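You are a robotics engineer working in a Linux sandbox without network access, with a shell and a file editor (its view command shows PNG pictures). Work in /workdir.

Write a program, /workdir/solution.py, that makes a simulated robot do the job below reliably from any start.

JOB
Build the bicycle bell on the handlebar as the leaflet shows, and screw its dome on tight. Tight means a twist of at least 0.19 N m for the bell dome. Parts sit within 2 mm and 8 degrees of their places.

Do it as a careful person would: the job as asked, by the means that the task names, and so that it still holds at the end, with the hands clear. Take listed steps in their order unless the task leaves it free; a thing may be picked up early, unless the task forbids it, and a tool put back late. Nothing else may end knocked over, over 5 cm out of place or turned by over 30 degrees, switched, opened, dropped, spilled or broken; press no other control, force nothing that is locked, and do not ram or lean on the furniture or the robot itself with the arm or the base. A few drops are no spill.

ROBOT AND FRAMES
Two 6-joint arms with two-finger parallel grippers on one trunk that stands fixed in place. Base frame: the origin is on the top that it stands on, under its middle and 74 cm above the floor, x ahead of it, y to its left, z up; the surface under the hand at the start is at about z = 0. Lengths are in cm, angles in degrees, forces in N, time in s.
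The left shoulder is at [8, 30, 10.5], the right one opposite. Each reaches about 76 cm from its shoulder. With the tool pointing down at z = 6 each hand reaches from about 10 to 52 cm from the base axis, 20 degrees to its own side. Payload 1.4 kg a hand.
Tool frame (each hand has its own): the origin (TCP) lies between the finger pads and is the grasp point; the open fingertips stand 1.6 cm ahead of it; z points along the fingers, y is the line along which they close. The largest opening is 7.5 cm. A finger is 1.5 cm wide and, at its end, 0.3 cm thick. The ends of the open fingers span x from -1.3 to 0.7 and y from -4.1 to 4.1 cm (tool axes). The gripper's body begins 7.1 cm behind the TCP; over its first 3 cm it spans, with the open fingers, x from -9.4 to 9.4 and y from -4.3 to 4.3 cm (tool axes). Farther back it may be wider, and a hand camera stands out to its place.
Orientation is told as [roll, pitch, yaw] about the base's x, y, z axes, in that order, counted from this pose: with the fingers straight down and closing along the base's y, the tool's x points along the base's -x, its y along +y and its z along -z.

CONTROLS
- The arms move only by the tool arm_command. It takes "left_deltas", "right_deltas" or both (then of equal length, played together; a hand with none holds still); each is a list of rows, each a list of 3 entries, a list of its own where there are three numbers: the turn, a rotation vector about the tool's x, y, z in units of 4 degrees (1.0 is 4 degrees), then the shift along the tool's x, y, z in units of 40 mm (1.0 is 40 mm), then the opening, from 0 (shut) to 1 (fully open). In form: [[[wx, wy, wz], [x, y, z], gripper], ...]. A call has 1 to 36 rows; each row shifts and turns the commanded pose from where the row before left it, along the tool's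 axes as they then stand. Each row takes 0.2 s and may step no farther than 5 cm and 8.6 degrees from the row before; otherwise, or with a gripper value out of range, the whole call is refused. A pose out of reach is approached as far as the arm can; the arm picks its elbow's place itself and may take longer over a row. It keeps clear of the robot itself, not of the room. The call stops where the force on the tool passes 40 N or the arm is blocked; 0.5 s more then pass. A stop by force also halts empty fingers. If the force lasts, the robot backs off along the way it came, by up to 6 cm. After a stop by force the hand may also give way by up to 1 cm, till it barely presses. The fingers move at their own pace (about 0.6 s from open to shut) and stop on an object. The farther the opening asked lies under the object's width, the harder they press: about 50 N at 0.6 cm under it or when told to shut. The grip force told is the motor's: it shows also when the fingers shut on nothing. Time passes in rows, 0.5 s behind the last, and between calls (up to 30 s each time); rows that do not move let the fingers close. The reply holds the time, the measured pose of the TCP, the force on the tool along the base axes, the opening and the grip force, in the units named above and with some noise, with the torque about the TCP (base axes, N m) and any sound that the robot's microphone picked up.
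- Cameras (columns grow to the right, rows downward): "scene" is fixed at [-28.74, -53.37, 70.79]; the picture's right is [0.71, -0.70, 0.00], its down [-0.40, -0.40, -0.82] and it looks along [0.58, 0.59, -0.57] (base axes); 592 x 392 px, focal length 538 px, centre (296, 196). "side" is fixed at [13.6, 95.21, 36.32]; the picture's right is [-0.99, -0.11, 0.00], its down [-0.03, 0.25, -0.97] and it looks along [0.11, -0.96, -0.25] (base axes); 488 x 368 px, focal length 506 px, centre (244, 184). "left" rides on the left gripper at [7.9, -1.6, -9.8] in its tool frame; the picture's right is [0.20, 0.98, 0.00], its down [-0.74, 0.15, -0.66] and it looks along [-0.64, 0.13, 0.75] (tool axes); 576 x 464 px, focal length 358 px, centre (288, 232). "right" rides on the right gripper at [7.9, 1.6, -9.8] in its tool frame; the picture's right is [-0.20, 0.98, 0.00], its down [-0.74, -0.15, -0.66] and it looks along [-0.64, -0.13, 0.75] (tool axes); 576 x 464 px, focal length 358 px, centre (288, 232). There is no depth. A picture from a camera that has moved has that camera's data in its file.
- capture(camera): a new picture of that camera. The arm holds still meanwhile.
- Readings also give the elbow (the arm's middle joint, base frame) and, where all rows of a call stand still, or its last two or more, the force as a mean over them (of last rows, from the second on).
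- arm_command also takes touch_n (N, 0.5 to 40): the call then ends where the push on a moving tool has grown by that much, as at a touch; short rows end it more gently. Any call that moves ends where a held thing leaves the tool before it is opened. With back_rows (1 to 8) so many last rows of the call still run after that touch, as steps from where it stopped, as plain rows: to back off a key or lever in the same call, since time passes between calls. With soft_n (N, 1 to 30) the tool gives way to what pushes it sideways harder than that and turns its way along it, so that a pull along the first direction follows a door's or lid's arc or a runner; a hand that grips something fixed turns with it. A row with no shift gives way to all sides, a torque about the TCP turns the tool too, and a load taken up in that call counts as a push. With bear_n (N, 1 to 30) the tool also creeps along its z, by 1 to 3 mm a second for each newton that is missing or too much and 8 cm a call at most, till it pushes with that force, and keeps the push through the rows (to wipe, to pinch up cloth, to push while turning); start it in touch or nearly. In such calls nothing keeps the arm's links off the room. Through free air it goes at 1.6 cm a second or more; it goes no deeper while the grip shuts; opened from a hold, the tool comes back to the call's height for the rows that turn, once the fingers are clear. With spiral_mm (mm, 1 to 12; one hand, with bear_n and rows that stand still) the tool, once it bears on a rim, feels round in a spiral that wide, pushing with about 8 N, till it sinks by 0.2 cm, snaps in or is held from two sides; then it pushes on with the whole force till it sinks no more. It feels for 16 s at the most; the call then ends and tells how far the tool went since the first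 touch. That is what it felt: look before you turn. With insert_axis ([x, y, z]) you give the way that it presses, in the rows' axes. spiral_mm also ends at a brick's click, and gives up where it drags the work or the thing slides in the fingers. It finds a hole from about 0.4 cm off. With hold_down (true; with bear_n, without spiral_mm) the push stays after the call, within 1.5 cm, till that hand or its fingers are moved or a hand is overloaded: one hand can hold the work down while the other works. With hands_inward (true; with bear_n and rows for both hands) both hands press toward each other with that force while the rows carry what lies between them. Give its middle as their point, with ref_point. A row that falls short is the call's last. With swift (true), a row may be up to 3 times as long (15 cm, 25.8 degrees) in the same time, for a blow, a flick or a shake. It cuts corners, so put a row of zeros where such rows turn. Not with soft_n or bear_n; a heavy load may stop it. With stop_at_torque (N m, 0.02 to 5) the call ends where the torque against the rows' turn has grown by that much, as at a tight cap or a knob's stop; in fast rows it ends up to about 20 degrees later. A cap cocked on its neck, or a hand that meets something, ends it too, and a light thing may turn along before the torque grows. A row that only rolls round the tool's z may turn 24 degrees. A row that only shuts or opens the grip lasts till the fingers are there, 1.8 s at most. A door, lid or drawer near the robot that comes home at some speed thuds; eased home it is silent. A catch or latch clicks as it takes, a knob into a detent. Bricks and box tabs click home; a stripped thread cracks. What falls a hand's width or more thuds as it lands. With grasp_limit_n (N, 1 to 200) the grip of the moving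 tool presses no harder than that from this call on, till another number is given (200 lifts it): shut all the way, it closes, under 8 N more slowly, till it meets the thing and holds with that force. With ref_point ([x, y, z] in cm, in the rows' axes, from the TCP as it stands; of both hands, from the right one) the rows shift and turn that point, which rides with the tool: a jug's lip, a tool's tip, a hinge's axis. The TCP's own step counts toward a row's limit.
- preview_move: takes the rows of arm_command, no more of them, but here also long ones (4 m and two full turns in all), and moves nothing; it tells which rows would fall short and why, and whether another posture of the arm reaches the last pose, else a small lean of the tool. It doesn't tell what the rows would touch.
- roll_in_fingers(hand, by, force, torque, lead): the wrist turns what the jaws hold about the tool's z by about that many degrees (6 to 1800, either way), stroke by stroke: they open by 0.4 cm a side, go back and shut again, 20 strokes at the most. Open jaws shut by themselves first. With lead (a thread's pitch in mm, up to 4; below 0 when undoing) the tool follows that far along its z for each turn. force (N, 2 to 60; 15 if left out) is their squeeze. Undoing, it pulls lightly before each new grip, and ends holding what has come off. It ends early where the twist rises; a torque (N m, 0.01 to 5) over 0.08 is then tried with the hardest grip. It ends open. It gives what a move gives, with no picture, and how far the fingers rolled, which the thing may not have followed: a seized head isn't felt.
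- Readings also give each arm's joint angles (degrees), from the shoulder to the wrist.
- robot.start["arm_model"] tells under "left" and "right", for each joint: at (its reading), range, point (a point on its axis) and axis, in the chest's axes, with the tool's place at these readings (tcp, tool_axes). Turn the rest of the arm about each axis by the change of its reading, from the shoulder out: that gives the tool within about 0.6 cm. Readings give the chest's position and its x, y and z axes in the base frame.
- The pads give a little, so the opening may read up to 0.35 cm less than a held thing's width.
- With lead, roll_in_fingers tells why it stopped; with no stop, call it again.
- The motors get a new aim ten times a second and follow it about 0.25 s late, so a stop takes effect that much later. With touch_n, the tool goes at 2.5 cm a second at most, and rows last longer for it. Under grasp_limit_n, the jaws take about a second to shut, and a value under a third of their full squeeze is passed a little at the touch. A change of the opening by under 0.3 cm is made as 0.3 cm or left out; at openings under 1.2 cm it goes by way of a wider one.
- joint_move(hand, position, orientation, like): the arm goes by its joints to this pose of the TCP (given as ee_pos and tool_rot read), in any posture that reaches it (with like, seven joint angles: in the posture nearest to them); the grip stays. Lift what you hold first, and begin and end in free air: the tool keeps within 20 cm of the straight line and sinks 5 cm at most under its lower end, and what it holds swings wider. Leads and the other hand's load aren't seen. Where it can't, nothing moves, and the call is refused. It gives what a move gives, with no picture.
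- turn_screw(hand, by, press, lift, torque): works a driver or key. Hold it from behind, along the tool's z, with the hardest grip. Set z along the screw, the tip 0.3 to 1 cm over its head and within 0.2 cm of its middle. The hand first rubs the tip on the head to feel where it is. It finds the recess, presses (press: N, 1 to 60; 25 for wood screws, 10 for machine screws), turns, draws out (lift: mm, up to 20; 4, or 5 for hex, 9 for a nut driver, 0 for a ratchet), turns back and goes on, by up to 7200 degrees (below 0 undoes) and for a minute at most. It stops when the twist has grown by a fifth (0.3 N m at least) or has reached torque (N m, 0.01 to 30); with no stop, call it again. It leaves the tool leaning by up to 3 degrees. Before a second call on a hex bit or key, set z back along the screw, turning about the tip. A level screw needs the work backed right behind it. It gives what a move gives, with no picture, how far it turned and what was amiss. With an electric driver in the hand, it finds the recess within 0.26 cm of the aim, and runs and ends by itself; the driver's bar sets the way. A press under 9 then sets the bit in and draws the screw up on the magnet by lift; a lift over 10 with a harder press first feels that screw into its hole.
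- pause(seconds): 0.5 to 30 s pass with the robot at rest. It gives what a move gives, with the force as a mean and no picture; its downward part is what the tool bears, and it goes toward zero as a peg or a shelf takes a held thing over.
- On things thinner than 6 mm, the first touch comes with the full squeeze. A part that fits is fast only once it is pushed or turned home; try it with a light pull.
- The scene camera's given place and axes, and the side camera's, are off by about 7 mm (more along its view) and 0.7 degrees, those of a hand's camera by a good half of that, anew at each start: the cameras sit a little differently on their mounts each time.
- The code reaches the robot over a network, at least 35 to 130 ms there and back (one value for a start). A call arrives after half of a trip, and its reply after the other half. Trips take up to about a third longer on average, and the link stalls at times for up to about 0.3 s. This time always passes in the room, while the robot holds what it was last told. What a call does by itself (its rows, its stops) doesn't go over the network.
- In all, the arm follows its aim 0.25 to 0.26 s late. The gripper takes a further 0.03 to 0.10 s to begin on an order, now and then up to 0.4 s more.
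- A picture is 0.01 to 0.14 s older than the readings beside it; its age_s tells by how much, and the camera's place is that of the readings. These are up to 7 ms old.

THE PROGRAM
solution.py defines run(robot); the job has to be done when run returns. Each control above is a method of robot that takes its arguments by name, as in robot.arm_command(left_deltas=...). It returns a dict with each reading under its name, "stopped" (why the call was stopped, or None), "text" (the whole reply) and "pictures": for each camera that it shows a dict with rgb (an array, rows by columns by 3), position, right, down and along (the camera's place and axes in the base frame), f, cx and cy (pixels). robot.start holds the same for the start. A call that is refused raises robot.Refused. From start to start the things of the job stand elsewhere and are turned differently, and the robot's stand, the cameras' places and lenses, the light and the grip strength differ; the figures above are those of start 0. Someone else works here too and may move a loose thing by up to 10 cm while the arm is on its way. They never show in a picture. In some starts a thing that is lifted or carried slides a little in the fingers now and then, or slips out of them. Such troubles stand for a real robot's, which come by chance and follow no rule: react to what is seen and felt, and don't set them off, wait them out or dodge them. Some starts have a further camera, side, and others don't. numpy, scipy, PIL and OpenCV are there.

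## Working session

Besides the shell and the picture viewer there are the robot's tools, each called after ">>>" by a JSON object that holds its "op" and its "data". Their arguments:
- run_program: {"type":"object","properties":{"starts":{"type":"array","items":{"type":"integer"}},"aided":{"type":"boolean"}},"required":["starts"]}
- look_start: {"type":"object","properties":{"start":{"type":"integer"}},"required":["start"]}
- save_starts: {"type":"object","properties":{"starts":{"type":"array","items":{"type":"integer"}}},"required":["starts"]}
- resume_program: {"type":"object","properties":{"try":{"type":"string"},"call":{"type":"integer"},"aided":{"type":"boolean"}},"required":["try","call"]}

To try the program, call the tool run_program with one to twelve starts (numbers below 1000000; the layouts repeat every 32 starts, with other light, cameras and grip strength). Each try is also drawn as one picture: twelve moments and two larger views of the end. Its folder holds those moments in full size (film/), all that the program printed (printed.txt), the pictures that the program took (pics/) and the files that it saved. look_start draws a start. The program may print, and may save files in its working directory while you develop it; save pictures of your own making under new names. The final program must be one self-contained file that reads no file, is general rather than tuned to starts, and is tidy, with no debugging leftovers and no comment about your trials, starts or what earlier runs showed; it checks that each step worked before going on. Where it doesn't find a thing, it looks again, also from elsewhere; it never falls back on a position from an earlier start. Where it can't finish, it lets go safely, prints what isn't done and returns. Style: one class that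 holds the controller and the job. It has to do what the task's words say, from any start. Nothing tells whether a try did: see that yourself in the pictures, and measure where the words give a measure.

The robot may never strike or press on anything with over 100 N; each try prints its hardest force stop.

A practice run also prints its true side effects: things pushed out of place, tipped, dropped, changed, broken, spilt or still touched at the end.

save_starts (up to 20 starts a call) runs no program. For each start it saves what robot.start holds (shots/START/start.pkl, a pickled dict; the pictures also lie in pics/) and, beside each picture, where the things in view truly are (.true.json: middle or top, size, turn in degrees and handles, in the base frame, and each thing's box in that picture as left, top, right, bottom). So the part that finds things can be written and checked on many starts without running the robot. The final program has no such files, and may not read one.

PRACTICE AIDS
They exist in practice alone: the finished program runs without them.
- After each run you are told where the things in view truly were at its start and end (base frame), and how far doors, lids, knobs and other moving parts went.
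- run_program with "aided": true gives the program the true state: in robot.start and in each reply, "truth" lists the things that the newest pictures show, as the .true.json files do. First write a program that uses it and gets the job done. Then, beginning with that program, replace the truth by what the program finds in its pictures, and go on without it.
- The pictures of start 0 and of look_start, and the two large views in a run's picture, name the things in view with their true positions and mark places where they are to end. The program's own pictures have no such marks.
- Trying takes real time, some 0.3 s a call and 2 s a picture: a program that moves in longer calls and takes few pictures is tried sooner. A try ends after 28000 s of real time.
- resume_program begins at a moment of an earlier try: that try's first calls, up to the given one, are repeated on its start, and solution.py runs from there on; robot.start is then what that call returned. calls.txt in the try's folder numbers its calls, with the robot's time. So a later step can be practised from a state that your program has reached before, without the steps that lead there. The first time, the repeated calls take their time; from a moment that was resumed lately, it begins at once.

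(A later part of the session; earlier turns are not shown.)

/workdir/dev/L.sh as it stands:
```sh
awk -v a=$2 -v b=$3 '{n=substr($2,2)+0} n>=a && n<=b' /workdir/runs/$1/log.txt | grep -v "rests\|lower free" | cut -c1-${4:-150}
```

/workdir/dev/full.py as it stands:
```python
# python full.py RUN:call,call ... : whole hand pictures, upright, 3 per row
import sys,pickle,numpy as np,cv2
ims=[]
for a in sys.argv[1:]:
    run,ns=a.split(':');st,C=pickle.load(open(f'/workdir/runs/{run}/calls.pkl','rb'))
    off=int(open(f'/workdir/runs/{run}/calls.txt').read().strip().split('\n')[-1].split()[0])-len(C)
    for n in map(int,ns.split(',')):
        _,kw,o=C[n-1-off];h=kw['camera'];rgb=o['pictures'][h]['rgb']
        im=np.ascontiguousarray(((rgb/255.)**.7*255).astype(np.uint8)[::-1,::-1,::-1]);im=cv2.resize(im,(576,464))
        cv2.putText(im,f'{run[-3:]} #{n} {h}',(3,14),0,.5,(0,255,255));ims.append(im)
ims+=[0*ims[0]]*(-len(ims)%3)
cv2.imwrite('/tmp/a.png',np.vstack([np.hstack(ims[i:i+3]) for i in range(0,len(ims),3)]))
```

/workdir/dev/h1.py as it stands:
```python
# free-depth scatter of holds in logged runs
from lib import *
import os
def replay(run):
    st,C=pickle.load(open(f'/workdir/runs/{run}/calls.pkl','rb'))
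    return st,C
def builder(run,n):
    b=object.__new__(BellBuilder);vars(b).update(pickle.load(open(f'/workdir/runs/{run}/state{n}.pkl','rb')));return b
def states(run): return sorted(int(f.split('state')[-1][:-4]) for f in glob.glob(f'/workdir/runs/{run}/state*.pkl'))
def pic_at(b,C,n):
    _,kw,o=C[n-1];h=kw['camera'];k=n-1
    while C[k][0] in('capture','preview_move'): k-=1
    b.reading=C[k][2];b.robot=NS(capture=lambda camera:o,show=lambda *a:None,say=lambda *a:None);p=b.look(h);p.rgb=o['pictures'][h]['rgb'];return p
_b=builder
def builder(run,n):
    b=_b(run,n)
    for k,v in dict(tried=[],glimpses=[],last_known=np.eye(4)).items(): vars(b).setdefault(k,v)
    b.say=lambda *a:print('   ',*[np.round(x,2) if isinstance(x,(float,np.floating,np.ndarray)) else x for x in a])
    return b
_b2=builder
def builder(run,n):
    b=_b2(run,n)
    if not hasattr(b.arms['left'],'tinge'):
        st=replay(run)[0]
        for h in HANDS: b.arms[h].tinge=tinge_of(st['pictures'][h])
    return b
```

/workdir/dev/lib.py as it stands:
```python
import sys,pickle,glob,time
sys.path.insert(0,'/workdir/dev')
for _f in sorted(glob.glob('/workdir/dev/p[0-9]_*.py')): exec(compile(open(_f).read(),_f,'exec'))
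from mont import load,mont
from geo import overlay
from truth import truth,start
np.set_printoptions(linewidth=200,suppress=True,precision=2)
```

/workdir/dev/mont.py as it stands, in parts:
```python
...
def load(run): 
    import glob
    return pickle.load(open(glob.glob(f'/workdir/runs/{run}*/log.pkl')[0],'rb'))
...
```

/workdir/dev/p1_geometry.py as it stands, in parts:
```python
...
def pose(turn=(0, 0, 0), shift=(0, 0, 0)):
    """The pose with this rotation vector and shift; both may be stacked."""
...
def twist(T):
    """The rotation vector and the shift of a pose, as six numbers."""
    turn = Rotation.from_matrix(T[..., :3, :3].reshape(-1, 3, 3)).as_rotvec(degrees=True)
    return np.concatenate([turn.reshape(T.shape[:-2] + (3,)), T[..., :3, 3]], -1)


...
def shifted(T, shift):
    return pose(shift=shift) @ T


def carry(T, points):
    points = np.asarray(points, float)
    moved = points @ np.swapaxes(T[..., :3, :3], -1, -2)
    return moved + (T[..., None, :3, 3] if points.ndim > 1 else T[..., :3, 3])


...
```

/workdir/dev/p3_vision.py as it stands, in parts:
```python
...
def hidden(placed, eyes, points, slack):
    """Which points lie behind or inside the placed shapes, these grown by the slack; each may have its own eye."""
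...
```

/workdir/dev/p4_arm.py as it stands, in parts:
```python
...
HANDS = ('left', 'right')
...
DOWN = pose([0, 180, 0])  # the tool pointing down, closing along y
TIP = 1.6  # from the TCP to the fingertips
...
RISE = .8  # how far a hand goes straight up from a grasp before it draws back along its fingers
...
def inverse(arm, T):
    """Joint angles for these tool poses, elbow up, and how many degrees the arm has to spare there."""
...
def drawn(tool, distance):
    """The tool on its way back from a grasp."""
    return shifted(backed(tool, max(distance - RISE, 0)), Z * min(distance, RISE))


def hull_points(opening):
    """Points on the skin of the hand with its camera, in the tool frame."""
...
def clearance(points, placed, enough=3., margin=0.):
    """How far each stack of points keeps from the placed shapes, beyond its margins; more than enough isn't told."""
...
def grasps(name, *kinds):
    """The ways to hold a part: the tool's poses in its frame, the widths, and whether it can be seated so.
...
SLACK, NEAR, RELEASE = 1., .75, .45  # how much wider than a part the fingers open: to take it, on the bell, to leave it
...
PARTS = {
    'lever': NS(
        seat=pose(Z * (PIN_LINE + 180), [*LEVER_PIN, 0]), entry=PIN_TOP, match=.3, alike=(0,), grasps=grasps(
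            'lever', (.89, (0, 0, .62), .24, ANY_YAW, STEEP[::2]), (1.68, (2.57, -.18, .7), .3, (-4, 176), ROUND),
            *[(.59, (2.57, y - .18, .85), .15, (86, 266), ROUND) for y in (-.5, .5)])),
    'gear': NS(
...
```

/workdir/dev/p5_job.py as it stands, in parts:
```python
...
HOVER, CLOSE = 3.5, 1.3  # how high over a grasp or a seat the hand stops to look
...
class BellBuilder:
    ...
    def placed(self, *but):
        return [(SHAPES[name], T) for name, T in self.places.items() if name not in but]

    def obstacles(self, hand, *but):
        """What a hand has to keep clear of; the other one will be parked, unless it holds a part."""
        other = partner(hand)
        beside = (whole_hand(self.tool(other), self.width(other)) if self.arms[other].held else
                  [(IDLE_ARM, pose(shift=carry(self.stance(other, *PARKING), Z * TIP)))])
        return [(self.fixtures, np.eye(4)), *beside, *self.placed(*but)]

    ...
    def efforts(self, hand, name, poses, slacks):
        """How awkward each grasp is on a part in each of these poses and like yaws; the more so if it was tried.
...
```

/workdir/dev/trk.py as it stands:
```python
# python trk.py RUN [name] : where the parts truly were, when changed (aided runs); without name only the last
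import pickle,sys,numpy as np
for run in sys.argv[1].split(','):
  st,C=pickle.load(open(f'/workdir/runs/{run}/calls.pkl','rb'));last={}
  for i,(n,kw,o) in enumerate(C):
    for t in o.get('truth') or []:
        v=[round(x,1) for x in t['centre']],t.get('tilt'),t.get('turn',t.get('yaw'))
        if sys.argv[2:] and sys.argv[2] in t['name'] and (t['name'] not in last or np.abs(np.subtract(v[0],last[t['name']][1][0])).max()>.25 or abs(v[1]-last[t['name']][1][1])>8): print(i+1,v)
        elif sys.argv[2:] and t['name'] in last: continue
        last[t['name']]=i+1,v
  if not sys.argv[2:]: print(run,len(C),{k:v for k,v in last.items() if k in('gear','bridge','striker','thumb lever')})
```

```bash
cd /workdir/dev; grep -E "plan striker|drag|no plan|TROUBLE|hover striker|close striker" /workdir/runs/041_start312/log.txt | cut -c1-190; sh L.sh 044_start120 280 313 190 | grep -E "plan|drag|spotted|hover|close |anchor|touch"; python full.py 044_start120:313,324,339 2>&1 | tail -1; cat g25.py
```

```text
 253.6 #199 plan striker right stop 13 total 14.5 efforts 13.02 0.1 pick [ 0.   -0.   -0.96 29.39 -3.16  2.6 ] put [ 0.    0.   60.   14.53 -3.95  2.6 ] w 4.29
 269.2 #201 plan striker right stop 13 total 13.24 efforts 11.76 0.1 pick [-0.    0.   -0.73 29.32 -2.8   2.6 ] put [ 0.    0.   60.   14.53 -3.95  2.6 ] w 4.29
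 269.2 #201 drag striker 33.52 11.76 left 4.22 [ 2.    3.46 -0.  ] [ -19.87  -11.47 -118.71   30.52   -0.61    1.8 ]
 290.1 #203 hover striker [ 0.83  0.84  0.8  -0.24  0.49 -0.03  0.03  0.06] 0.61 [-0.01 -0.12 -0.01  0.11 -0.23  0.1 ]
 294.3 #205 close striker [0.74 0.74] 0.28 [ 0.01  0.01 -0.04 -0.08  0.01 -0.  ]
 316.5 #222 plan striker right stop 1 total 0.38 efforts 0.1 0.27 pick [ 2.09 -3.63 59.93 14.49 -4.02  2.35] put [-0.   -4.   -0.13 25.51 -5.95 10.04] w 4.29
 318.6 #224 hover striker [ 0.74  0.75 -0.43 -0.58 -0.52  0.01 -0.01  0.01] 1.0 [-0.41 -0.7  -0.6   0.07  0.01  0.16]
 333.5 #236 close striker [0.62 0.65] 1.0 [ 0.37 -0.63 -0.15  0.03  0.03  0.01]
 418.7 #280 anchor bell 0.51 0.51 [-0.01  0.1   0.11 -0.04  0.02 -0.01]
 426.6 #290 anchor bell 0.44 0.53 [-0.07  0.23 -0.18 -0.   -0.02 -0.04]
 430.3 #293 anchor bell 0.54 0.59 [ 0.14 -0.25  0.21  0.06 -0.08  0.05]
 430.3 #294 anchor bell 0.54 0.57 [ 0.03 -0.05  0.03 -0.   -0.   -0.  ]
 430.3 #294 plan striker left stop 22 total 7.33 efforts 5.67 0.26 pick [-0.    0.   63.04 29.6  -1.49  2.5 ] put [   0.     -0.   -145.     16.69   -2.35    2.5 ] w 1.25
 446.0 #296 spotted striker 0.76 0.83 [ -1.44   0.05 -90.59  29.2   -3.36   0.6 ]
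 446.0 #296 plan striker right stop 1 total 16.81 efforts 16.54 0.27 pick [-0.02 -4.   -0.59 29.21 -2.95  2.35] put [-0.01 -4.   -0.26 25.5  -6.04 10.04] w 4.29
 446.0 #296 drag striker inf 8.27 inf inf inf 
 469.2 #299 anchor bell 0.38 0.61 [-0.01 -0.01  0.08 -0.04  0.04 -0.02]
 469.2 #299 hover striker [ 0.81  0.81  1.85 -2.04  1.14 -0.01  0.05  0.07] 0.47 [ 0.13 -0.37 -0.14  0.15 -0.17  0.11]
 469.2 #299 plan striker right stop 6 total 15.78 efforts 14.14 0.25 pick [-0.   -0.   64.27 29.42 -1.54  2.51] put [ 0.    0.   95.   13.73 -2.62  2.5 ] w 1.25
 469.2 #299 drag striker inf 7.07 inf inf inf 
 486.6 #301 anchor bell 0.47 0.59 [ 0.15  0.02  0.33 -0.02  0.02  0.06]
 486.6 #301 hover striker [ 0.3   0.31 -2.03  3.79 -3.41 -0.12  0.01 -0.02] 0.08 [-0.04  0.03  2.68  0.08  0.02 -0.  ]
 497.8 #310 touch [ 2.    1.   -0.89] 0.01 drift [-0.15 -0.02 -0.33  0.06  0.11 -0.09]
 501.6 #313 close striker [0. 0.] 0.0 [0. 0. 0. 0. 0. 0.]
from h1 import *
run='041_start329';st,C=replay(run);b=builder(run,244);b.tried=[]
name='striker';part=PARTS[name];T=pose([-5.31,4.63,92.88],[14.1,24.4,.1]);b.places[name]=T
for hand in HANDS:
    arm=b.arms[hand];rows=[]
    for al in part.alike:
      for g,w in zip(part.grasps.tools,part.grasps.widths):
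        tool=T@pose(Z*al)@g;tilt=angle(tool[:3,2],-Z)
        if tilt>56: continue
        q,sp=inverse(arm,np.array([tool,shifted(tool,Z*HOVER),drawn(tool,HOVER)]))
        if sp.min()<-3: continue
        way=np.array([tool,drawn(tool,RISE)])
        own=hand_room(inv(T)@way,w+SLACK,[(SHAPES[name],np.eye(4))],1.2).min();room=b.room(hand,way,w+SLACK,name,enough=1.2).min()
        eyes=[carry(drawn(tool,back),arm.mount[:3,3]) for back in (1,HOVER)]
        blind=sum(hidden(b.placed(name),eye,T[None,:3,3]+Z*.7,.2) for eye in eyes)
        rows.append((min(room,own),w,round(tilt),twist(tool@inv(DOWN)).round(1),sp.round(1),round(own,2),round(room,2),blind))
    print(hand,len(rows))
    for r in sorted(rows,key=lambda r:-min(r[0],.1)-min(r[4].min(),6)/30)[:9]: print('  ',*r[1:])
```

View /tmp/a.png

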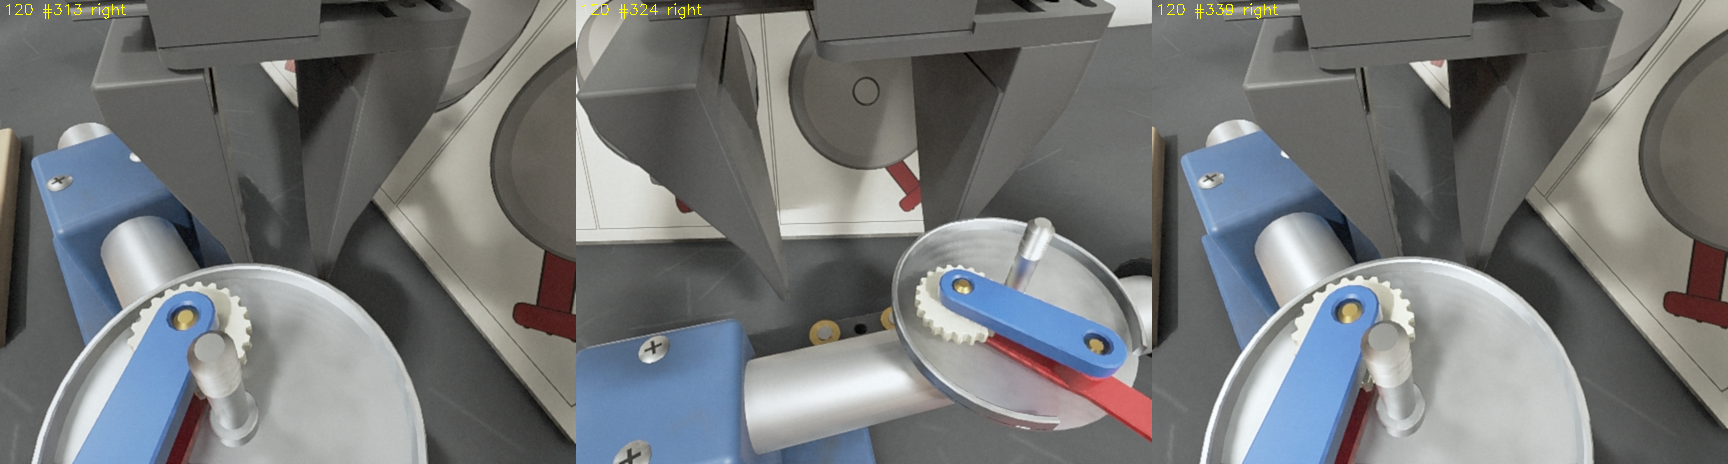

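```bash
cd /workdir/dev; cat > g26.py <<'E'
from h1 import *
import sys
def brk(b,name,T,top=6):
  part=PARTS[name];b.places[name]=T;b.tried=[]
  for hand in HANDS:
    arm=b.arms[hand]
    e=b.efforts(hand,name,T[None],[SLACK])[0]
    for i in e.argsort(axis=None)[:top]:
        a,g=np.unravel_index(i,e.shape)
        if not np.isfinite(e[a,g]): break
        tool=T@pose(Z*part.alike[a])@part.grasps.tools[g];w=part.grasps.widths[g]
        sp=inverse(arm,np.array([tool,shifted(tool,Z*HOVER),drawn(tool,HOVER)]))[1].min()
        way=np.array([tool,drawn(tool,RISE)]);P=hull_points(w+SLACK);m=np.interp(TIP-P[:,2],(0,1,3,8),(0,.2,.25,.7))
        names=['fix','other']+[n for n in b.places if n!=name];worst=[]
        for n,ob in zip(names,b.obstacles(hand,name)):
            r=np.array([clearance(carry(t,P)[:,None],[ob])-m for t in way]).min(0);worst.append((round(float(r.min()),2),n,P[r.argmin()].round(1).tolist()))
        eyes=[carry(drawn(tool,back),arm.mount[:3,3]) for back in (1,HOVER)]
        blind=[int(hidden(b.placed(name),eye,T[None,:3,3]+Z*.7,.2)[0]) for eye in eyes]
        print(hand,round(e[a,g],1),'w',w,twist(tool@inv(DOWN)).round(1),'spare',round(sp,1),blind,sorted(worst)[:2])
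if __name__=='__main__':
    run='044_start120';S=states(run);b=builder(run,[s for s in S if s>=290][0])
    print(twist(b.places['leaflet']),twist(b.places['bell']))
    brk(b,'striker',pose(Z*-91,[29.3,-3.1,0]))
    b.places['striker']=b.places['bell']@PARTS['striker'].seat
    brk(b,'dome',pose(X*180,[27.9,-7.6,2.62]))
E
./py g26.py
```

```text
[  0.     0.   -12.26  38.59   9.9   -0.  ] [ 0.    0.   -0.26 25.51 -6.05  7.3 ]
left 19.5 w 1.25 [ 0.   0.  64.  29.4 -1.5  2.5] spare 7.4 [1, 1] [(-0.24, 'bell', [0.6, 2.6, -2.8]), (0.9, 'fix', [-0.4, 1.1, 1.6])]
left 23.6 w 4.29 [-0.  -4.  -1.  29.3 -3.1  2.3] spare 18.9 [1, 1] [(-0.27, 'leaflet', [-9.4, -4.6, -7.1]), (-0.22, 'bell', [0.6, -3.0, -5.4])]
left 50.5 w 1.25 [ -0.    0.  -66.   29.4  -1.6   2.5] spare 14.2 [1, 0] [(-0.38, 'bell', [-1.5, -2.8, -4.6]), (0.03, 'leaflet', [-9.4, 4.6, -7.1])]
left 61.7 w 4.29 [-0.1 -8.  -1.  29.2 -3.1  2.3] spare 22.5 [1, 1] [(-0.4, 'bell', [0.6, -2.9, -4.6]), (0.55, 'leaflet', [-9.4, -4.6, -7.1])]
left 72.9 w 4.29 [ -0.1 -12.   -1.   29.1  -3.1   2.3] spare 26.1 [1, 1] [(-0.42, 'bell', [0.6, -3.0, -5.4]), (0.36, 'gear', [1.0, 0.0, -7.1])]
left 74.7 w 1.16 [ -7.9  -7.8 -90.7  29.3  -2.9   2.4] spare 26.4 [0, 0] [(-0.43, 'bell', [-1.5, -2.8, -4.6]), (-0.29, 'gear', [-1.8, -3.0, -5.4])]
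right 19.3 w 1.25 [ 0.   0.  64.  29.4 -1.5  2.5] spare 18.5 [1, 1] [(-0.24, 'bell', [0.6, 2.6, -2.8]), (0.9, 'fix', [-0.4, 1.1, 1.6])]
right 23.6 w 4.29 [-0.  -4.  -1.  29.3 -3.1  2.3] spare 25.3 [1, 1] [(-0.27, 'leaflet', [-9.4, -4.6, -7.1]), (-0.22, 'bell', [0.6, -3.0, -5.4])]
right 46.5 w 1.25 [ -0.    0.  -66.   29.4  -1.6   2.5] spare 10.2 [0, 0] [(-0.38, 'bell', [-1.5, -2.8, -4.6]), (0.03, 'leaflet', [-9.4, 4.6, -7.1])]
right 49.2 w 1.16 [ 0.   0.  89.  29.3 -3.   2.4] spare 21.3 [0, 0] [(-0.39, 'gear', [0.6, 3.5, -5.4]), (-0.38, 'bell', [0.6, 3.2, -4.6])]
right 61.7 w 4.29 [-0.1 -8.  -1.  29.2 -3.1  2.3] spare 28.6 [1, 1] [(-0.4, 'bell', [0.6, -2.9, -4.6]), (0.55, 'leaflet', [-9.4, -4.6, -7.1])]
right 72.9 w 4.29 [ -0.1 -12.   -1.   29.1  -3.1   2.3] spare 31.9 [1, 1] [(-0.42, 'bell', [0.6, -3.0, -5.4]), (0.36, 'gear', [1.0, 0.0, -7.1])]
left 51.7 w 5.76 [-0.   0.   0.  28.  -7.6  3.4] spare 7.3 [1, 1] [(-0.38, 'bell', [0.6, 3.6, -3.7]), (-0.26, 'leaflet', [-9.4, -4.6, -7.1])]
left 115.0 w 5.76 [-15.7 -15.7 -89.   27.9  -7.2   3.4] spare 34.8 [0, 0] [(-0.47, 'bell', [-1.3, -3.6, -3.7]), (-0.44, 'bridge', [0.6, -3.7, -4.6])]
left 176.4 w 5.76 [ -0.  -10.    0.   27.7  -7.6   3.4] spare 16.6 [1, 1] [(-0.51, 'bell', [0.6, 3.6, -3.7]), (-0.34, 'gear', [0.6, 3.7, -4.6])]
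left 346.9 w 5.76 [-26.1 -34.  -71.7  27.7  -6.8   3.2] spare 58.8 [1, 1] [(-0.58, 'bell', [-2.0, -3.5, 0.1]), (-0.56, 'bridge', [-1.5, -3.7, -4.6])]
left 358.9 w 5.76 [ -7.9  -7.9 -89.8  27.9  -7.4   3.4] spare 20.1 [1, 1] [(-0.59, 'lever', [0.6, -3.7, -4.6]), (-0.51, 'bell', [0.6, -3.6, -3.7])]
left 401.5 w 5.76 [ -0.    0.  -15.   28.   -7.6   3.4] spare 5.0 [1, 1] [(-0.6, 'bell', [0.6, -4.4, -1.7]), (0.23, 'leaflet', [-9.4, 4.6, -7.1])]
right 51.5 w 5.76 [-0.   0.   0.  28.  -7.6  3.4] spare 23.0 [1, 1] [(-0.38, 'bell', [0.6, 3.6, -3.7]), (-0.26, 'leaflet', [-9.4, -4.6, -7.1])]
right 167.5 w 5.76 [ 7.9 -7.9 89.8 27.9 -7.8  3.4] spare 31.2 [0, 0] [(-0.51, 'bridge', [-3.2, 3.6, -3.7]), (-0.48, 'bell', [-1.3, 3.6, -3.7])]
right 176.3 w 5.76 [ -0.  -10.    0.   27.7  -7.6   3.4] spare 31.0 [1, 1] [(-0.51, 'bell', [0.6, 3.6, -3.7]), (-0.34, 'gear', [0.6, 3.7, -4.6])]
right 401.1 w 5.76 [ -0.    0.  -15.   28.   -7.6   3.4] spare 23.6 [1, 1] [(-0.6, 'bell', [0.6, -4.4, -1.7]), (0.23, 'leaflet', [-9.4, 4.6, -7.1])]
right 422.7 w 5.76 [ 26.1 -34.   71.7  27.7  -8.4   3.2] spare 31.0 [1, 1] [(-0.6, 'bell', [9.4, -3.0, -12.0]), (-0.5, 'bridge', [-4.4, 4.0, -2.8])]
right 515.2 w 5.76 [-7.9  7.9 89.8 27.9 -7.3  3.4] spare 14.0 [0, 0] [(-0.62, 'bell', [0.6, 3.6, -3.7]), (-0.42, 'lever', [-1.3, 3.6, -3.7])]
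```

```bash
cd /workdir/dev; ls /workdir/runs/*/calls.pkl | wc -l; du -sh /workdir/runs; cat > d1.py <<'E'
import pickle,glob,re,numpy as np,sys
out=[]
for f in sorted(glob.glob('/workdir/runs/0[34]*_start*/log.txt')):
    L=open(f).read();ev=re.findall(r'#(\d+) TROUBLE the (\w+) has slipped',L)
    if not ev: continue
    try: st,C=pickle.load(open(f.replace('log.txt','calls.pkl'),'rb'))
    except Exception as e: continue
    off=int(open(f.replace('log.txt','calls.txt')).read().strip().split('\n')[-1].split()[0])-len(C)
    for n,name in ev:
        n=int(n)-off
        def tr(k): return next((t for t in C[k][2].get('truth',[]) if name in t['name']),None)
        aft=[tr(k) for k in range(n+1,min(n+150,len(C))) if tr(k)]
        kw,o=C[n-1][1:];h=[x for x in('left','right') if x+'_deltas' in kw][0]
        if aft: print(f.split('/')[-2],n,name,'hand',np.round(o[h+'_ee_pos']),'rest',aft[0]['centre'],aft[0]['tilt'],'dist %.0f'%np.linalg.norm(np.subtract(o[h+'_ee_pos'],aft[0]['centre'])[:2]),flush=True)
E
timeout 570 python d1.py > o.txt; wc -l o.txt; sort -k3,3 o.txt | cut -c1-110
```

```text
121
32G	/workdir/runs
33 o.txt
039_start263 265 bridge hand [30. -7. 13.] rest [29.8, -6.3, 7.8] 163 dist 1
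044_start114 239 bridge hand [29.  8. 12.] rest [26.5, 11.2, 0.9] 25 dist 4
044_start114 340 bridge hand [ 31. -36.  16.] rest [30.2, -36.9, 0.2] 0 dist 1
036_start118 384 dome hand [22. -7.  7.] rest [21.8, -6.1, 1.3] 180 dist 1
040_start293 283 dome hand [15. -5.  4.] rest [16.0, -5.9, 1.3] 0 dist 1
041_start319 319 dome hand [ 33. -33.  16.] rest [25.9, -36.0, 1.3] 0 dist 7
043_start375 439 dome hand [ 36. -32.  12.] rest [35.1, -33.8, 1.3] 0 dist 2
043_start375 472 dome hand [ 35. -34.  15.] rest [24.6, -48.3, 1.3] 0 dist 17
036_start118 108 gear hand [34. 23. 14.] rest [44.6, 29.3, 0.5] 39 dist 12
033_start83 74 lever hand [23.  6. 15.] rest [19.8, 5.9, 0.7] 0 dist 3
034_start113 48 lever hand [18. -2.  9.] rest [17.5, -1.6, 0.7] 0 dist 1
041_start302 53 lever hand [41.  7. 12.] rest [41.5, 10.3, 0.7] 90 dist 3
041_start302 99 lever hand [41. 19. 12.] rest [47.4, 20.5, 0.7] 0 dist 7
043_start375 114 lever hand [ 20. -10.   7.] rest [20.0, -9.9, 0.7] 90 dist 0
033_start83 311 striker hand [14. -7.  6.] rest [13.1, -10.1, 0.7] 180 dist 3
033_start83 335 striker hand [12. -9. 16.] rest [12.9, -10.1, 0.7] 180 dist 1
033_start84 213 striker hand [25.  0. 12.] rest [24.1, 2.6, 0.6] 90 dist 2
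033_start93 221 striker hand [17. -4. 12.] rest [17.5, -3.2, 0.7] 0 dist 0
034_start110 371 striker hand [19. -1.  4.] rest [17.7, -1.0, 0.7] 0 dist 1
034_start83 278 striker hand [15. -6. 16.] rest [14.4, -1.0, 0.6] 90 dist 5
036_start110 342 striker hand [19.  2. 13.] rest [17.8, 2.1, 0.7] 180 dist 2
036_start110 393 striker hand [23.  2. 17.] rest [1.2, 5.9, 0.7] 180 dist 22
037_start274 246 striker hand [36.  1. 14.] rest [37.1, 3.3, 0.7] 0 dist 3
037_start276 355 striker hand [16. -8.  6.] rest [15.1, -7.6, 0.7] 180 dist 1
037_start276 386 striker hand [29. 10. 17.] rest [23.1, 21.4, 2.0] 27 dist 13
040_start294 374 striker hand [ 23. -10.  10.] rest [20.8, -13.1, 0.7] 180 dist 4
043_start341 237 striker hand [16. 16.  5.] rest [17.4, 20.7, 0.6] 90 dist 5
043_start355 201 striker hand [21.  3.  7.] rest [19.8, 9.7, 0.7] 180 dist 7
044_start114 477 striker hand [17.  4. 15.] rest [14.4, 4.4, 0.7] 180 dist 2
044_start114 510 striker hand [22.  0. 17.] rest [20.8, -10.3, 0.7] 180 dist 10
044_start121 511 striker hand [ 20. -11.  16.] rest [21.0, -15.6, 0.7] 180 dist 5
044_start124 202 striker hand [19.  5.  9.] rest [19.0, 3.6, 0.6] 90 dist 1
044_start124 304 striker hand [29.  8. 20.] rest [18.9, 12.3, 0.6] 90 dist 11
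```

```bash
cd /workdir/dev; sh L.sh 044_start117 451 1290 170 | grep -E "== [at]|TROUBLE|plan|drag|meeting|no touch|glimpse|spotted|hover|close |SHORT|bears|touch|bent" | head -50; sh L.sh 044_start116 54 130 170 | grep -v anchor | head -40
```

```text
 654.0 #451 TROUBLE test drop
 843.3 #521 bent 19 0.5 99
 871.2 #527 glimpse dome 0.26 [  0.07  -5.41  -1.     6.84 -23.12  -0.12]
 893.4 #544 lower bears [-0.11  0.18  0.01  0.02 -0.01 -0.19] 0.61 4.6
 973.1 #608 lower bears [-0.09  0.27 -0.18 -0.04  0.02 -0.18] 0.15 3.9
 976.6 #614 == advance dome
 976.6 #614 no plan 155.63 151.01
1040.5 #639 spotted dome 0.51 0.74 [ 1.92  1.32 -1.93 -4.52 -8.77 -0.48]
1040.5 #639 plan dome right stop 2 total 3.81 efforts 1.3 1.02 pick [  21.24   11.79 -120.47   -4.18   -9.29    1.7 ] put [  7.85  18.96 -44.53  16.35  -7.35   1.7 ] w 5.
1040.5 #639 bent 18 0.5 65
1058.1 #642 hover dome [ 0.39  0.39 -0.13 -0.32 -0.66  0.01 -0.    0.02] 1.0 [ 0.12 -2.38 -0.79  0.5   0.2   0.11]
1058.1 #642 plan dome right stop 2 total 5.46 efforts 2.02 1.93 pick [  39.69    9.63 -148.13   -4.04   -8.99    1.59] put [ 15.69  27.18 -58.57  16.35  -7.61   1.6 ] w 5
1064.4 #644 hover dome [ 0.33  0.33 -0.34 -1.48 -3.14  0.07 -0.01 -0.15] 1.0 [ 1.17  0.71  4.03 -0.04  0.1   0.05]
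1071.7 #651 lower bears [-0.49  0.08  0.03  0.04 -0.06 -0.66] 0.64 4.0
1072.5 #652 touch [ 0.    0.   -0.03] -0.66 drift [0. 0. 0. 0. 0. 0.]
1080.5 #659 lower bears [-0.45  0.06 -0.06  0.1  -0.02 -0.74] 0.61 4.8
1081.3 #660 touch [-2.5  -0.5  -0.03] -0.74 drift [0. 0. 0. 0. 0. 0.]
1085.0 #663 close dome [0.37 0.43] 1.0 [-0.35 -0.7  -1.16  0.14 -0.12 -0.01]
1091.7 #670 bent 149 1.24 113
1112.5 #671 SHORT 34 112 [136.2  -6.  107.2  87.5 113.6 -20.5]
1113.2 #672 SHORT 2 79 [135.1  -6.  107.7  87.5 113.2 -18.2]
1114.2 #673 SHORT 2 79 [132.8  -6.  108.8  87.6 112.3 -13. ]
1115.2 #674 SHORT 2 77 [130.8  -6.3 110.   87.6 111.9  -8.3]
1117.6 #675 SHORT 9 75 [117.2  -9.4 121.9  80.  109.7  10.5]
1118.3 #676 SHORT 2 67 [117.2  -9.4 121.8  80.  109.6  10.5]
1119.1 #677 SHORT 2 67 [117.2  -9.4 121.9  80.  109.6  10.5]
1119.9 #678 SHORT 2 66 [117.2  -9.4 121.9  80.  109.6  10.5]
1120.7 #679 SHORT 2 66 [117.2  -9.4 121.9  80.  109.6  10.5]
1121.4 #680 SHORT 2 66 [117.2  -9.4 121.9  80.  109.6  10.5]
1122.2 #681 SHORT 2 65 [117.2  -9.4 121.9  80.  109.6  10.5]
1123.0 #682 SHORT 2 65 [117.2  -9.4 121.9  80.  109.6  10.5]
1123.8 #683 SHORT 2 64 [117.2  -9.4 121.9  80.  109.7  10.5]
1124.5 #684 SHORT 2 64 [117.2  -9.4 121.9  80.  109.7  10.5]
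1125.3 #685 SHORT 2 64 [117.2  -9.4 121.9  80.  109.7  10.5]
1126.1 #686 SHORT 2 63 [117.2  -9.4 121.9  80.  109.7  10.5]
1126.9 #687 SHORT 2 63 [117.2  -9.4 121.9  80.  109.7  10.5]
1127.6 #688 SHORT 2 62 [117.2  -9.4 121.9  80.  109.7  10.5]
1128.4 #689 SHORT 2 62 [117.2  -9.4 121.9  80.  109.7  10.5]
1129.2 #690 SHORT 2 61 [117.2  -9.4 121.9  80.  109.7  10.5]
1130.0 #691 SHORT 2 61 [117.2  -9.4 121.9  80.  109.7  10.5]
1130.7 #692 SHORT 2 60 [117.2  -9.4 121.9  80.  109.7  10.5]
1131.5 #693 SHORT 2 60 [117.2  -9.4 121.9  80.  109.7  10.5]
1132.3 #694 SHORT 2 60 [117.2  -9.4 121.9  80.  109.7  10.5]
1133.1 #695 SHORT 2 59 [117.2  -9.4 121.9  80.  109.7  10.5]
1133.8 #696 SHORT 2 59 [117.2  -9.4 121.9  80.  109.7  10.5]
1134.6 #697 SHORT 2 58 [117.2  -9.4 121.9  80.  109.7  10.5]
1135.4 #698 SHORT 2 58 [117.2  -9.4 121.9  80.  109.7  10.5]
1136.2 #699 SHORT 2 57 [117.2  -9.4 121.9  80.  109.7  10.5]
1137.0 #700 SHORT 2 57 [117.2  -9.4 121.9  80.  109.7  10.5]
1137.7 #701 SHORT 2 56 [117.2  -9.4 121.9  80.  109.7  10.5]
 117.0 #54 TEST DROP lever [1.75 3.2  4.47]
 117.0 #54 TROUBLE test drop
 118.0 #56 inspect lever 0.03 1.0 [ 0.    0.13 81.25  0.    0.    1.05]
 118.0 #56 astray lever 0.04 0.87 [ 6.67 -0.67 42.13 -0.76  3.44  0.15]
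 139.2 #58 inspect lever 0.02 1.0 [-0.15  0.12 61.86 -0.    0.    1.12]
 139.2 #58 astray lever 0.07 0.9 [-117.26 -116.76    8.49   -1.72   -2.71    0.73]
 156.8 #60 inspect lever 0.02 0.71 [-0.24 -0.42 77.38 -0.   -0.   -0.11]
 156.8 #60 astray lever 0.06 0.79 [  2.99  -3.69 -73.08  -1.5   -2.7   -0.3 ]
 173.7 #62 inspect lever 0.02 1.0 [-0.6  -0.45 59.41 -0.01 -0.    1.17]
 173.7 #62 astray lever 0.06 0.97 [  14.49 -116.58  129.7     1.19   -2.15    0.55]
 314.1 #113 tight route [8.08 8.08 8.08 7.16 4.35 0.8  8.08 8.08 8.08 7.16 4.35 0.8 ]
```

View /workdir/runs/044_start117/film.png

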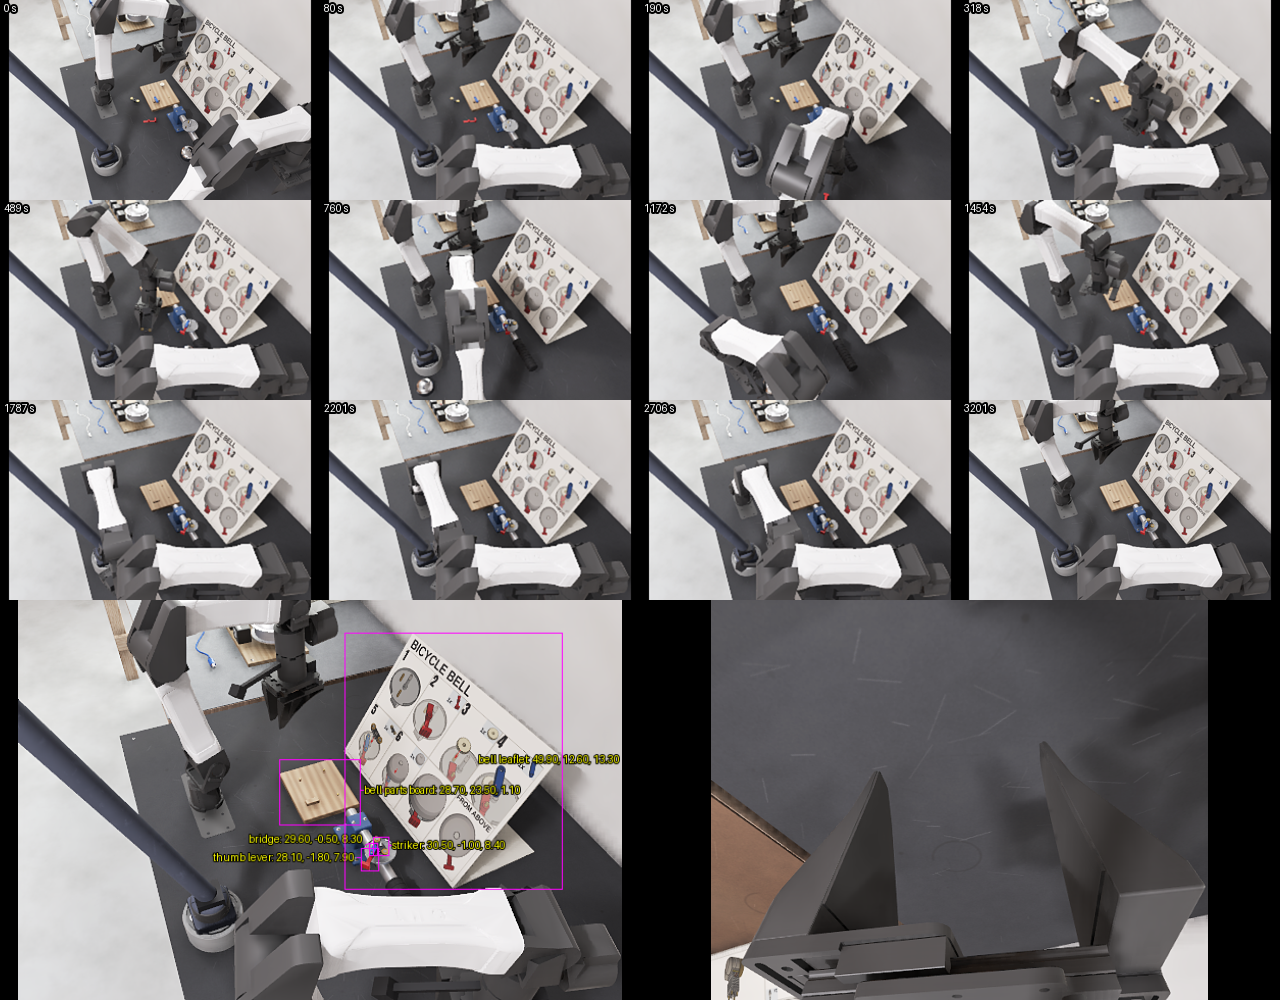

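```bash
cd /workdir/dev; sh L.sh 044_start117 702 1290 170 | grep -E "== [at]|TROUBLE|plan|drag|meeting|no touch|glimpse|spotted|hover|close |SHORT|bears|touch|bent|hold|release" | awk '/SHORT/{c++; if(c%12!=1) next} {print}' | head -50; python trk.py 044_start117 dome | head -30 | tr '\n' ' '
```

```text
1138.5 #702 SHORT 2 56 [117.2  -9.4 121.9  80.  109.7  10.5]
1147.8 #714 SHORT 2 51 [117.1  -9.4 122.   80.  109.7  10.5]
1157.1 #726 SHORT 2 41 [117.1  -9.4 122.   80.  109.7  10.5]
1166.4 #738 SHORT 2 29 [117.1  -9.4 122.   80.  109.7  10.5]
1168.7 #742 hold dome [0.53 0.65] [ 0.21 -2.69  0.16 -0.15  0.02  0.02] TRUE dz -0.09 free -0.05 tilt 32
1176.4 #751 SHORT 2 26 [117.1  -9.4 122.   79.9 109.7  10.5]
1185.8 #763 SHORT 2 26 [117.1  -9.4 122.   79.9 109.7  10.5]
1220.9 #808 lower bears [  14.98   47.64 -168.59   12.3     8.4    -2.28] 2.11 -0.4
1222.9 #810 release 0.0 [-1.19 -1.19 -1.19 -1.2  -1.2 ]
1224.5 #811 == advance dome
1224.5 #811 plan dome right stop 2 total 7.58 efforts 0.32 5.76 pick [  2.74  11.21  58.27   4.76 -15.76   4.44] put [ 20.91  36.22 -57.45  16.44  -7.76   1.46] w 5.76
1224.5 #811 bent 38 0.11 21
1232.6 #813 hover dome [ 0.09  0.22  1.63 -2.03 -2.84  0.42  0.28 -1.26] 1.0 [ 3.71 -1.79 -3.22 -0.44  0.41 -1.42]
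1232.6 #813 spotted dome 0.57 1.0 [ -0.73   1.12  -0.09   4.15 -15.41   0.26]
1232.6 #813 plan dome left stop 1 total 0.55 efforts 0.15 0.4 pick [  0.     0.   164.91   4.13 -15.32   1.99] put [   0.     -0.   -148.39   29.86   -0.63   10.1 ] w 5.7
1232.6 #813 bent 6 0.46 45
1254.2 #818 hover dome [ 0.37  0.36 -0.43  0.21  0.06  0.01 -0.01  0.03] 1.0 [-0.84  2.29  3.19 -0.96  0.16  0.24]
1259.7 #824 SHORT 2 3 [ 97.8  40.6  61.7  74.7  88.4 -96.5]
1269.1 #836 SHORT 2 3 [ 97.9  40.6  61.7  74.7  88.4 -96.5]
1277.6 #847 lower bears [-0.06  0.17  3.19 -0.97  0.07 -5.05] 2.2 -0.1
1278.4 #848 touch [ 0.   0.  -0.4] -5.05 drift [ 0.    0.    0.    0.    0.   -0.23]
1288.0 #858 lower bears [ 0.22  0.03 -0.03 -0.    0.04 -0.41] 0.43 3.7
1288.7 #859 touch [-2.5  0.5 -0.4] -0.41 drift [ 0.    0.    0.    0.    0.   -0.23]
1297.5 #868 SHORT 2 5 [ 98.9  41.9  63.3  72.2  88.1 -92.6]
1314.6 #890 lower bears [-0.73 -0.08  0.08  2.39 -0.62 -2.86] 2.12 0.5
1315.4 #891 touch [ 2.5 -0.5 -0.4] -2.86 drift [ 0.    0.    0.    0.    0.   -0.23]
1316.2 #892 SHORT 15 14 [ 98.9  41.8  63.7  72.1  88.1 -92.5]
1316.2 #892 no touch
1318.3 #895 close dome [0.46 0.49] 1.0 [-0.36  0.49  6.54  0.07  0.05  0.  ]
1327.1 #906 lower bears [-0.65  0.51  6.73  0.02 -0.07 -1.96] 2.2 0.3
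1327.9 #907 TROUBLE a finger has come down on something by the dome
1333.5 #911 spotted dome 0.65 0.7 [ -2.43   0.38   1.29   3.19 -15.84   0.18]
1344.8 #917 == advance dome
1344.8 #917 plan dome left stop 1 total 0.57 efforts 0.17 0.4 pick [  0.     0.   166.29   2.95 -15.93   2.01] put [   0.     -0.   -148.39   29.86   -0.63   10.1 ] w 5.7
1362.5 #921 hover dome [ 0.31  0.3  -0.22 -0.03  0.81  0.01 -0.01  0.02] 1.0 [0.09 1.29 1.14 0.31 0.79 0.22]
1371.4 #930 SHORT 5 7 [ 99.   41.4  67.3  68.5  88.3 -93.1]
1379.9 #941 lower bears [-0.22 -0.01  0.2   0.01 -0.1  -2.  ] 2.19 0.1
1380.7 #942 touch [ 0.   0.  -0.4] -2.0 drift [ 0.    0.    0.    0.    0.   -0.23]
1391.3 #953 lower bears [ 0.09  0.    0.1   0.02  0.03 -0.42] 0.72 5.0
1392.1 #954 touch [-2.5  0.5 -0.4] -0.42 drift [ 0.    0.    0.    0.    0.   -0.23]
1402.4 #965 SHORT 2 2 [ 99.   41.6  63.8  71.9  88.3 -92.8]
1420.5 #988 lower bears [-0.21 -0.    0.    2.5  -0.64 -2.17] 2.07 0.1
1421.3 #989 touch [ 2.5 -0.5 -0.4] -2.17 drift [ 0.    0.    0.    0.    0.   -0.23]
1422.8 #991 no touch
1424.0 #993 close dome [0.47 0.48] 1.0 [-0.15 -0.2  -2.01 -0.    0.02  0.  ]
1425.0 #994 SHORT 2 2 [ 99.   41.3  67.2  68.6  88.3 -92.9]
1434.4 #1006 lower bears [-0.22 -0.03 -1.7   0.07 -0.2  -1.17] 2.03 0.4
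1435.2 #1007 TROUBLE a finger has come down on something by the dome
1437.7 #1009 bent 7 0.2 46
1457.7 #1016 spotted dome 0.5 0.81 [  1.56   0.99  -0.32   3.53 -15.55   0.27]
1 ([27.1, -7.4, 1.3], 0, 93.0) 413 ([26.6, -7.6, 3.7], 0, 93.0) 414 ([21.4, 5.1, 12.7], 10, -171.0) 415 ([17.5, 8.1, 5.0], 5, -108.0) 417 ([17.0, 7.8, 2.0], 3, -109.0) 418 ([17.0, 7.8, 1.7], 2, -110.0) 420 ([17.1, 7.8, 1.4], 2, -110.0) 448 ([17.1, 7.8, 4.4], 1, -109.0) 449 ([28.8, 0.6, 13.0], 1, -48.0) 450 ([4.7, -6.4, 1.9], 155, -112.0) 451 ([-3.2, -8.5, 1.3], 0, -19.0) 670 ([-4.2, -9.1, 4.1], 0, -19.0) 671 ([-0.7, -12.2, 15.8], 24, -63.0) 672 ([-0.4, -12.4, 15.5], 25, -66.0) 673 ([0.2, -13.0, 15.0], 26, -74.0) 674 ([0.9, -13.6, 14.5], 27, -80.0) 675 ([4.2, -15.9, 9.9], 32, -113.0) 771 ([4.3, -15.9, 9.5], 33, -114.0) 773 ([4.3, -15.9, 9.1], 33, -114.0) 774 ([4.2, -15.8, 8.8], 33, -114.0) 776 ([4.3, -15.9, 8.5], 33, -114.0) 777 ([4.2, -15.9, 8.2], 33, -114.0) 779 ([4.3, -15.9, 7.8], 33, -114.0) 780 ([4.3, -15.9, 7.5], 33, -114.0) 782 ([4.3, -15.9, 7.0], 33, -114.0) 784 ([4.2, -15.9, 6.7], 33, -114.0) 786 ([4.3, -16.0, 6.2], 33, -114.0) 788 ([4.3, -16.0, 5.8], 33, -114.0) 789 ([4.3, -16.0, 5.5], 33, -114.0) 791 ([4.3, -16.0, 5.1], 33, -114.0) 
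```

```bash
cd /workdir/dev; grep -c SHORT /workdir/runs/04[34]_start*/log.txt | cut -c15- | tr '\n' ' '; python - <<'E'
import pickle
st,C=pickle.load(open('/workdir/runs/044_start117/calls.pkl','rb'))
for n in (671,675,690,824,868):
    print(n,C[n-1][2]['text'][:420].replace('\n',' | '));print()
print(st['arm_model']['right']['range'])
E
```

```text
043_start341/log.txt:0 043_start349/log.txt:0 043_start355/log.txt:0 043_start359/log.txt:0 043_start361/log.txt:0 043_start362/log.txt:2 043_start365/log.txt:0 043_start366/log.txt:0 043_start368/log.txt:0 043_start371/log.txt:0 043_start375/log.txt:2 043_start393/log.txt:48 044_start111/log.txt:0 044_start112/log.txt:0 044_start114/log.txt:0 044_start115/log.txt:25 044_start116/log.txt:0 044_start117/log.txt:1453 044_start119/log.txt:5 044_start120/log.txt:0 044_start121/log.txt:0 044_start122/log.txt:0 044_start124/log.txt:0 044_start125/log.txt:0 671 time_s: 1112.5 | left_ee_pos: [23.44, 34.3, 13.87] | left_tool_rot: [-1.5, -3.0, 15.7] | left_force: [-0.2, -0.6, -0.8] | left_wrist_torque: [-0.01, 0.01, -0.03] | left_gripper_width: 7.49 | left_finger_force: 0.1 | left_joint angles: [-15.3, -13.3, 0.0, 112.7, 77.6, 88.5, 0.4] | left_elbow: [2.1, 28.91, 36.2] | right_ee_pos: [-0.7, -12.38, 16.71] | right_tool_rot: [-19.3, 16.3, 155.7] | right_force: [-1.0, 0.4, 0.5] | right_wrist_torque: [

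675 time_s: 1117.6 | left_ee_pos: [23.44, 34.29, 13.87] | left_tool_rot: [-1.5, -3.0, 15.7] | left_force: [0.0, -0.4, 0.3] | left_wrist_torque: [0.01, 0.0, 0.0] | left_gripper_width: 7.49 | left_finger_force: 0.1 | left_joint angles: [-15.3, -13.3, 0.0, 112.7, 77.6, 88.5, 0.4] | left_elbow: [2.1, 28.91, 36.2] | right_ee_pos: [4.19, -15.88, 10.88] | right_tool_rot: [-21.5, 8.8, 107.2] | right_force: [-0.3, 0.6, -0.1] | right_wrist_torque: [0.01,

690 time_s: 1129.2 | left_ee_pos: [23.44, 34.29, 13.87] | left_tool_rot: [-1.5, -3.0, 15.7] | left_force: [-0.4, 0.6, -0.2] | left_wrist_torque: [0.01, -0.03, 0.03] | left_gripper_width: 7.49 | left_finger_force: 0.1 | left_joint angles: [-15.3, -13.3, 0.0, 112.7, 77.6, 88.5, 0.4] | left_elbow: [2.1, 28.91, 36.2] | right_ee_pos: [4.2, -15.89, 10.87] | right_tool_rot: [-21.5, 8.8, 107.2] | right_force: [0.4, 1.2, 0.0] | right_wrist_torque: [0.01

824 time_s: 1259.7 | left_ee_pos: [3.57, -16.25, 7.08] | left_tool_rot: [3.1, -1.2, 165.6] | left_force: [-0.5, -0.7, 0.3] | left_wrist_torque: [0.02, 0.01, 0.0] | left_gripper_width: 6.79 | left_finger_force: 0.0 | left_joint angles: [97.8, 40.6, 0.0, 61.7, 74.7, 88.4, -96.5] | left_elbow: [3.41, 10.99, 30.49] | left hand out of reach, approached as far as the arm can: row 1 (row 1: the arm would meet the robot's body; short by 2.4 cm an

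868 time_s: 1297.5 | left_ee_pos: [2.64, -16.19, 5.39] | left_tool_rot: [2.7, -1.8, 168.4] | left_force: [-0.1, -0.9, 0.6] | left_wrist_torque: [-0.03, 0.0, 0.01] | left_gripper_width: 6.79 | left_finger_force: 0.1 | left_joint angles: [98.9, 41.9, 0.0, 63.3, 72.2, 88.1, -92.6] | left_elbow: [2.99, 10.62, 30.19] | left hand out of reach, approached as far as the arm can: row 1 (row 1: the arm would meet the robot's body; short by 0.7 cm a

[[-148.0, 173.0], [-88.0, 118.0], [0.0, 0.0], [2.0, 175.0], [-88.0, 88.0], [2.0, 178.0], [-118.0, 118.0]]
```

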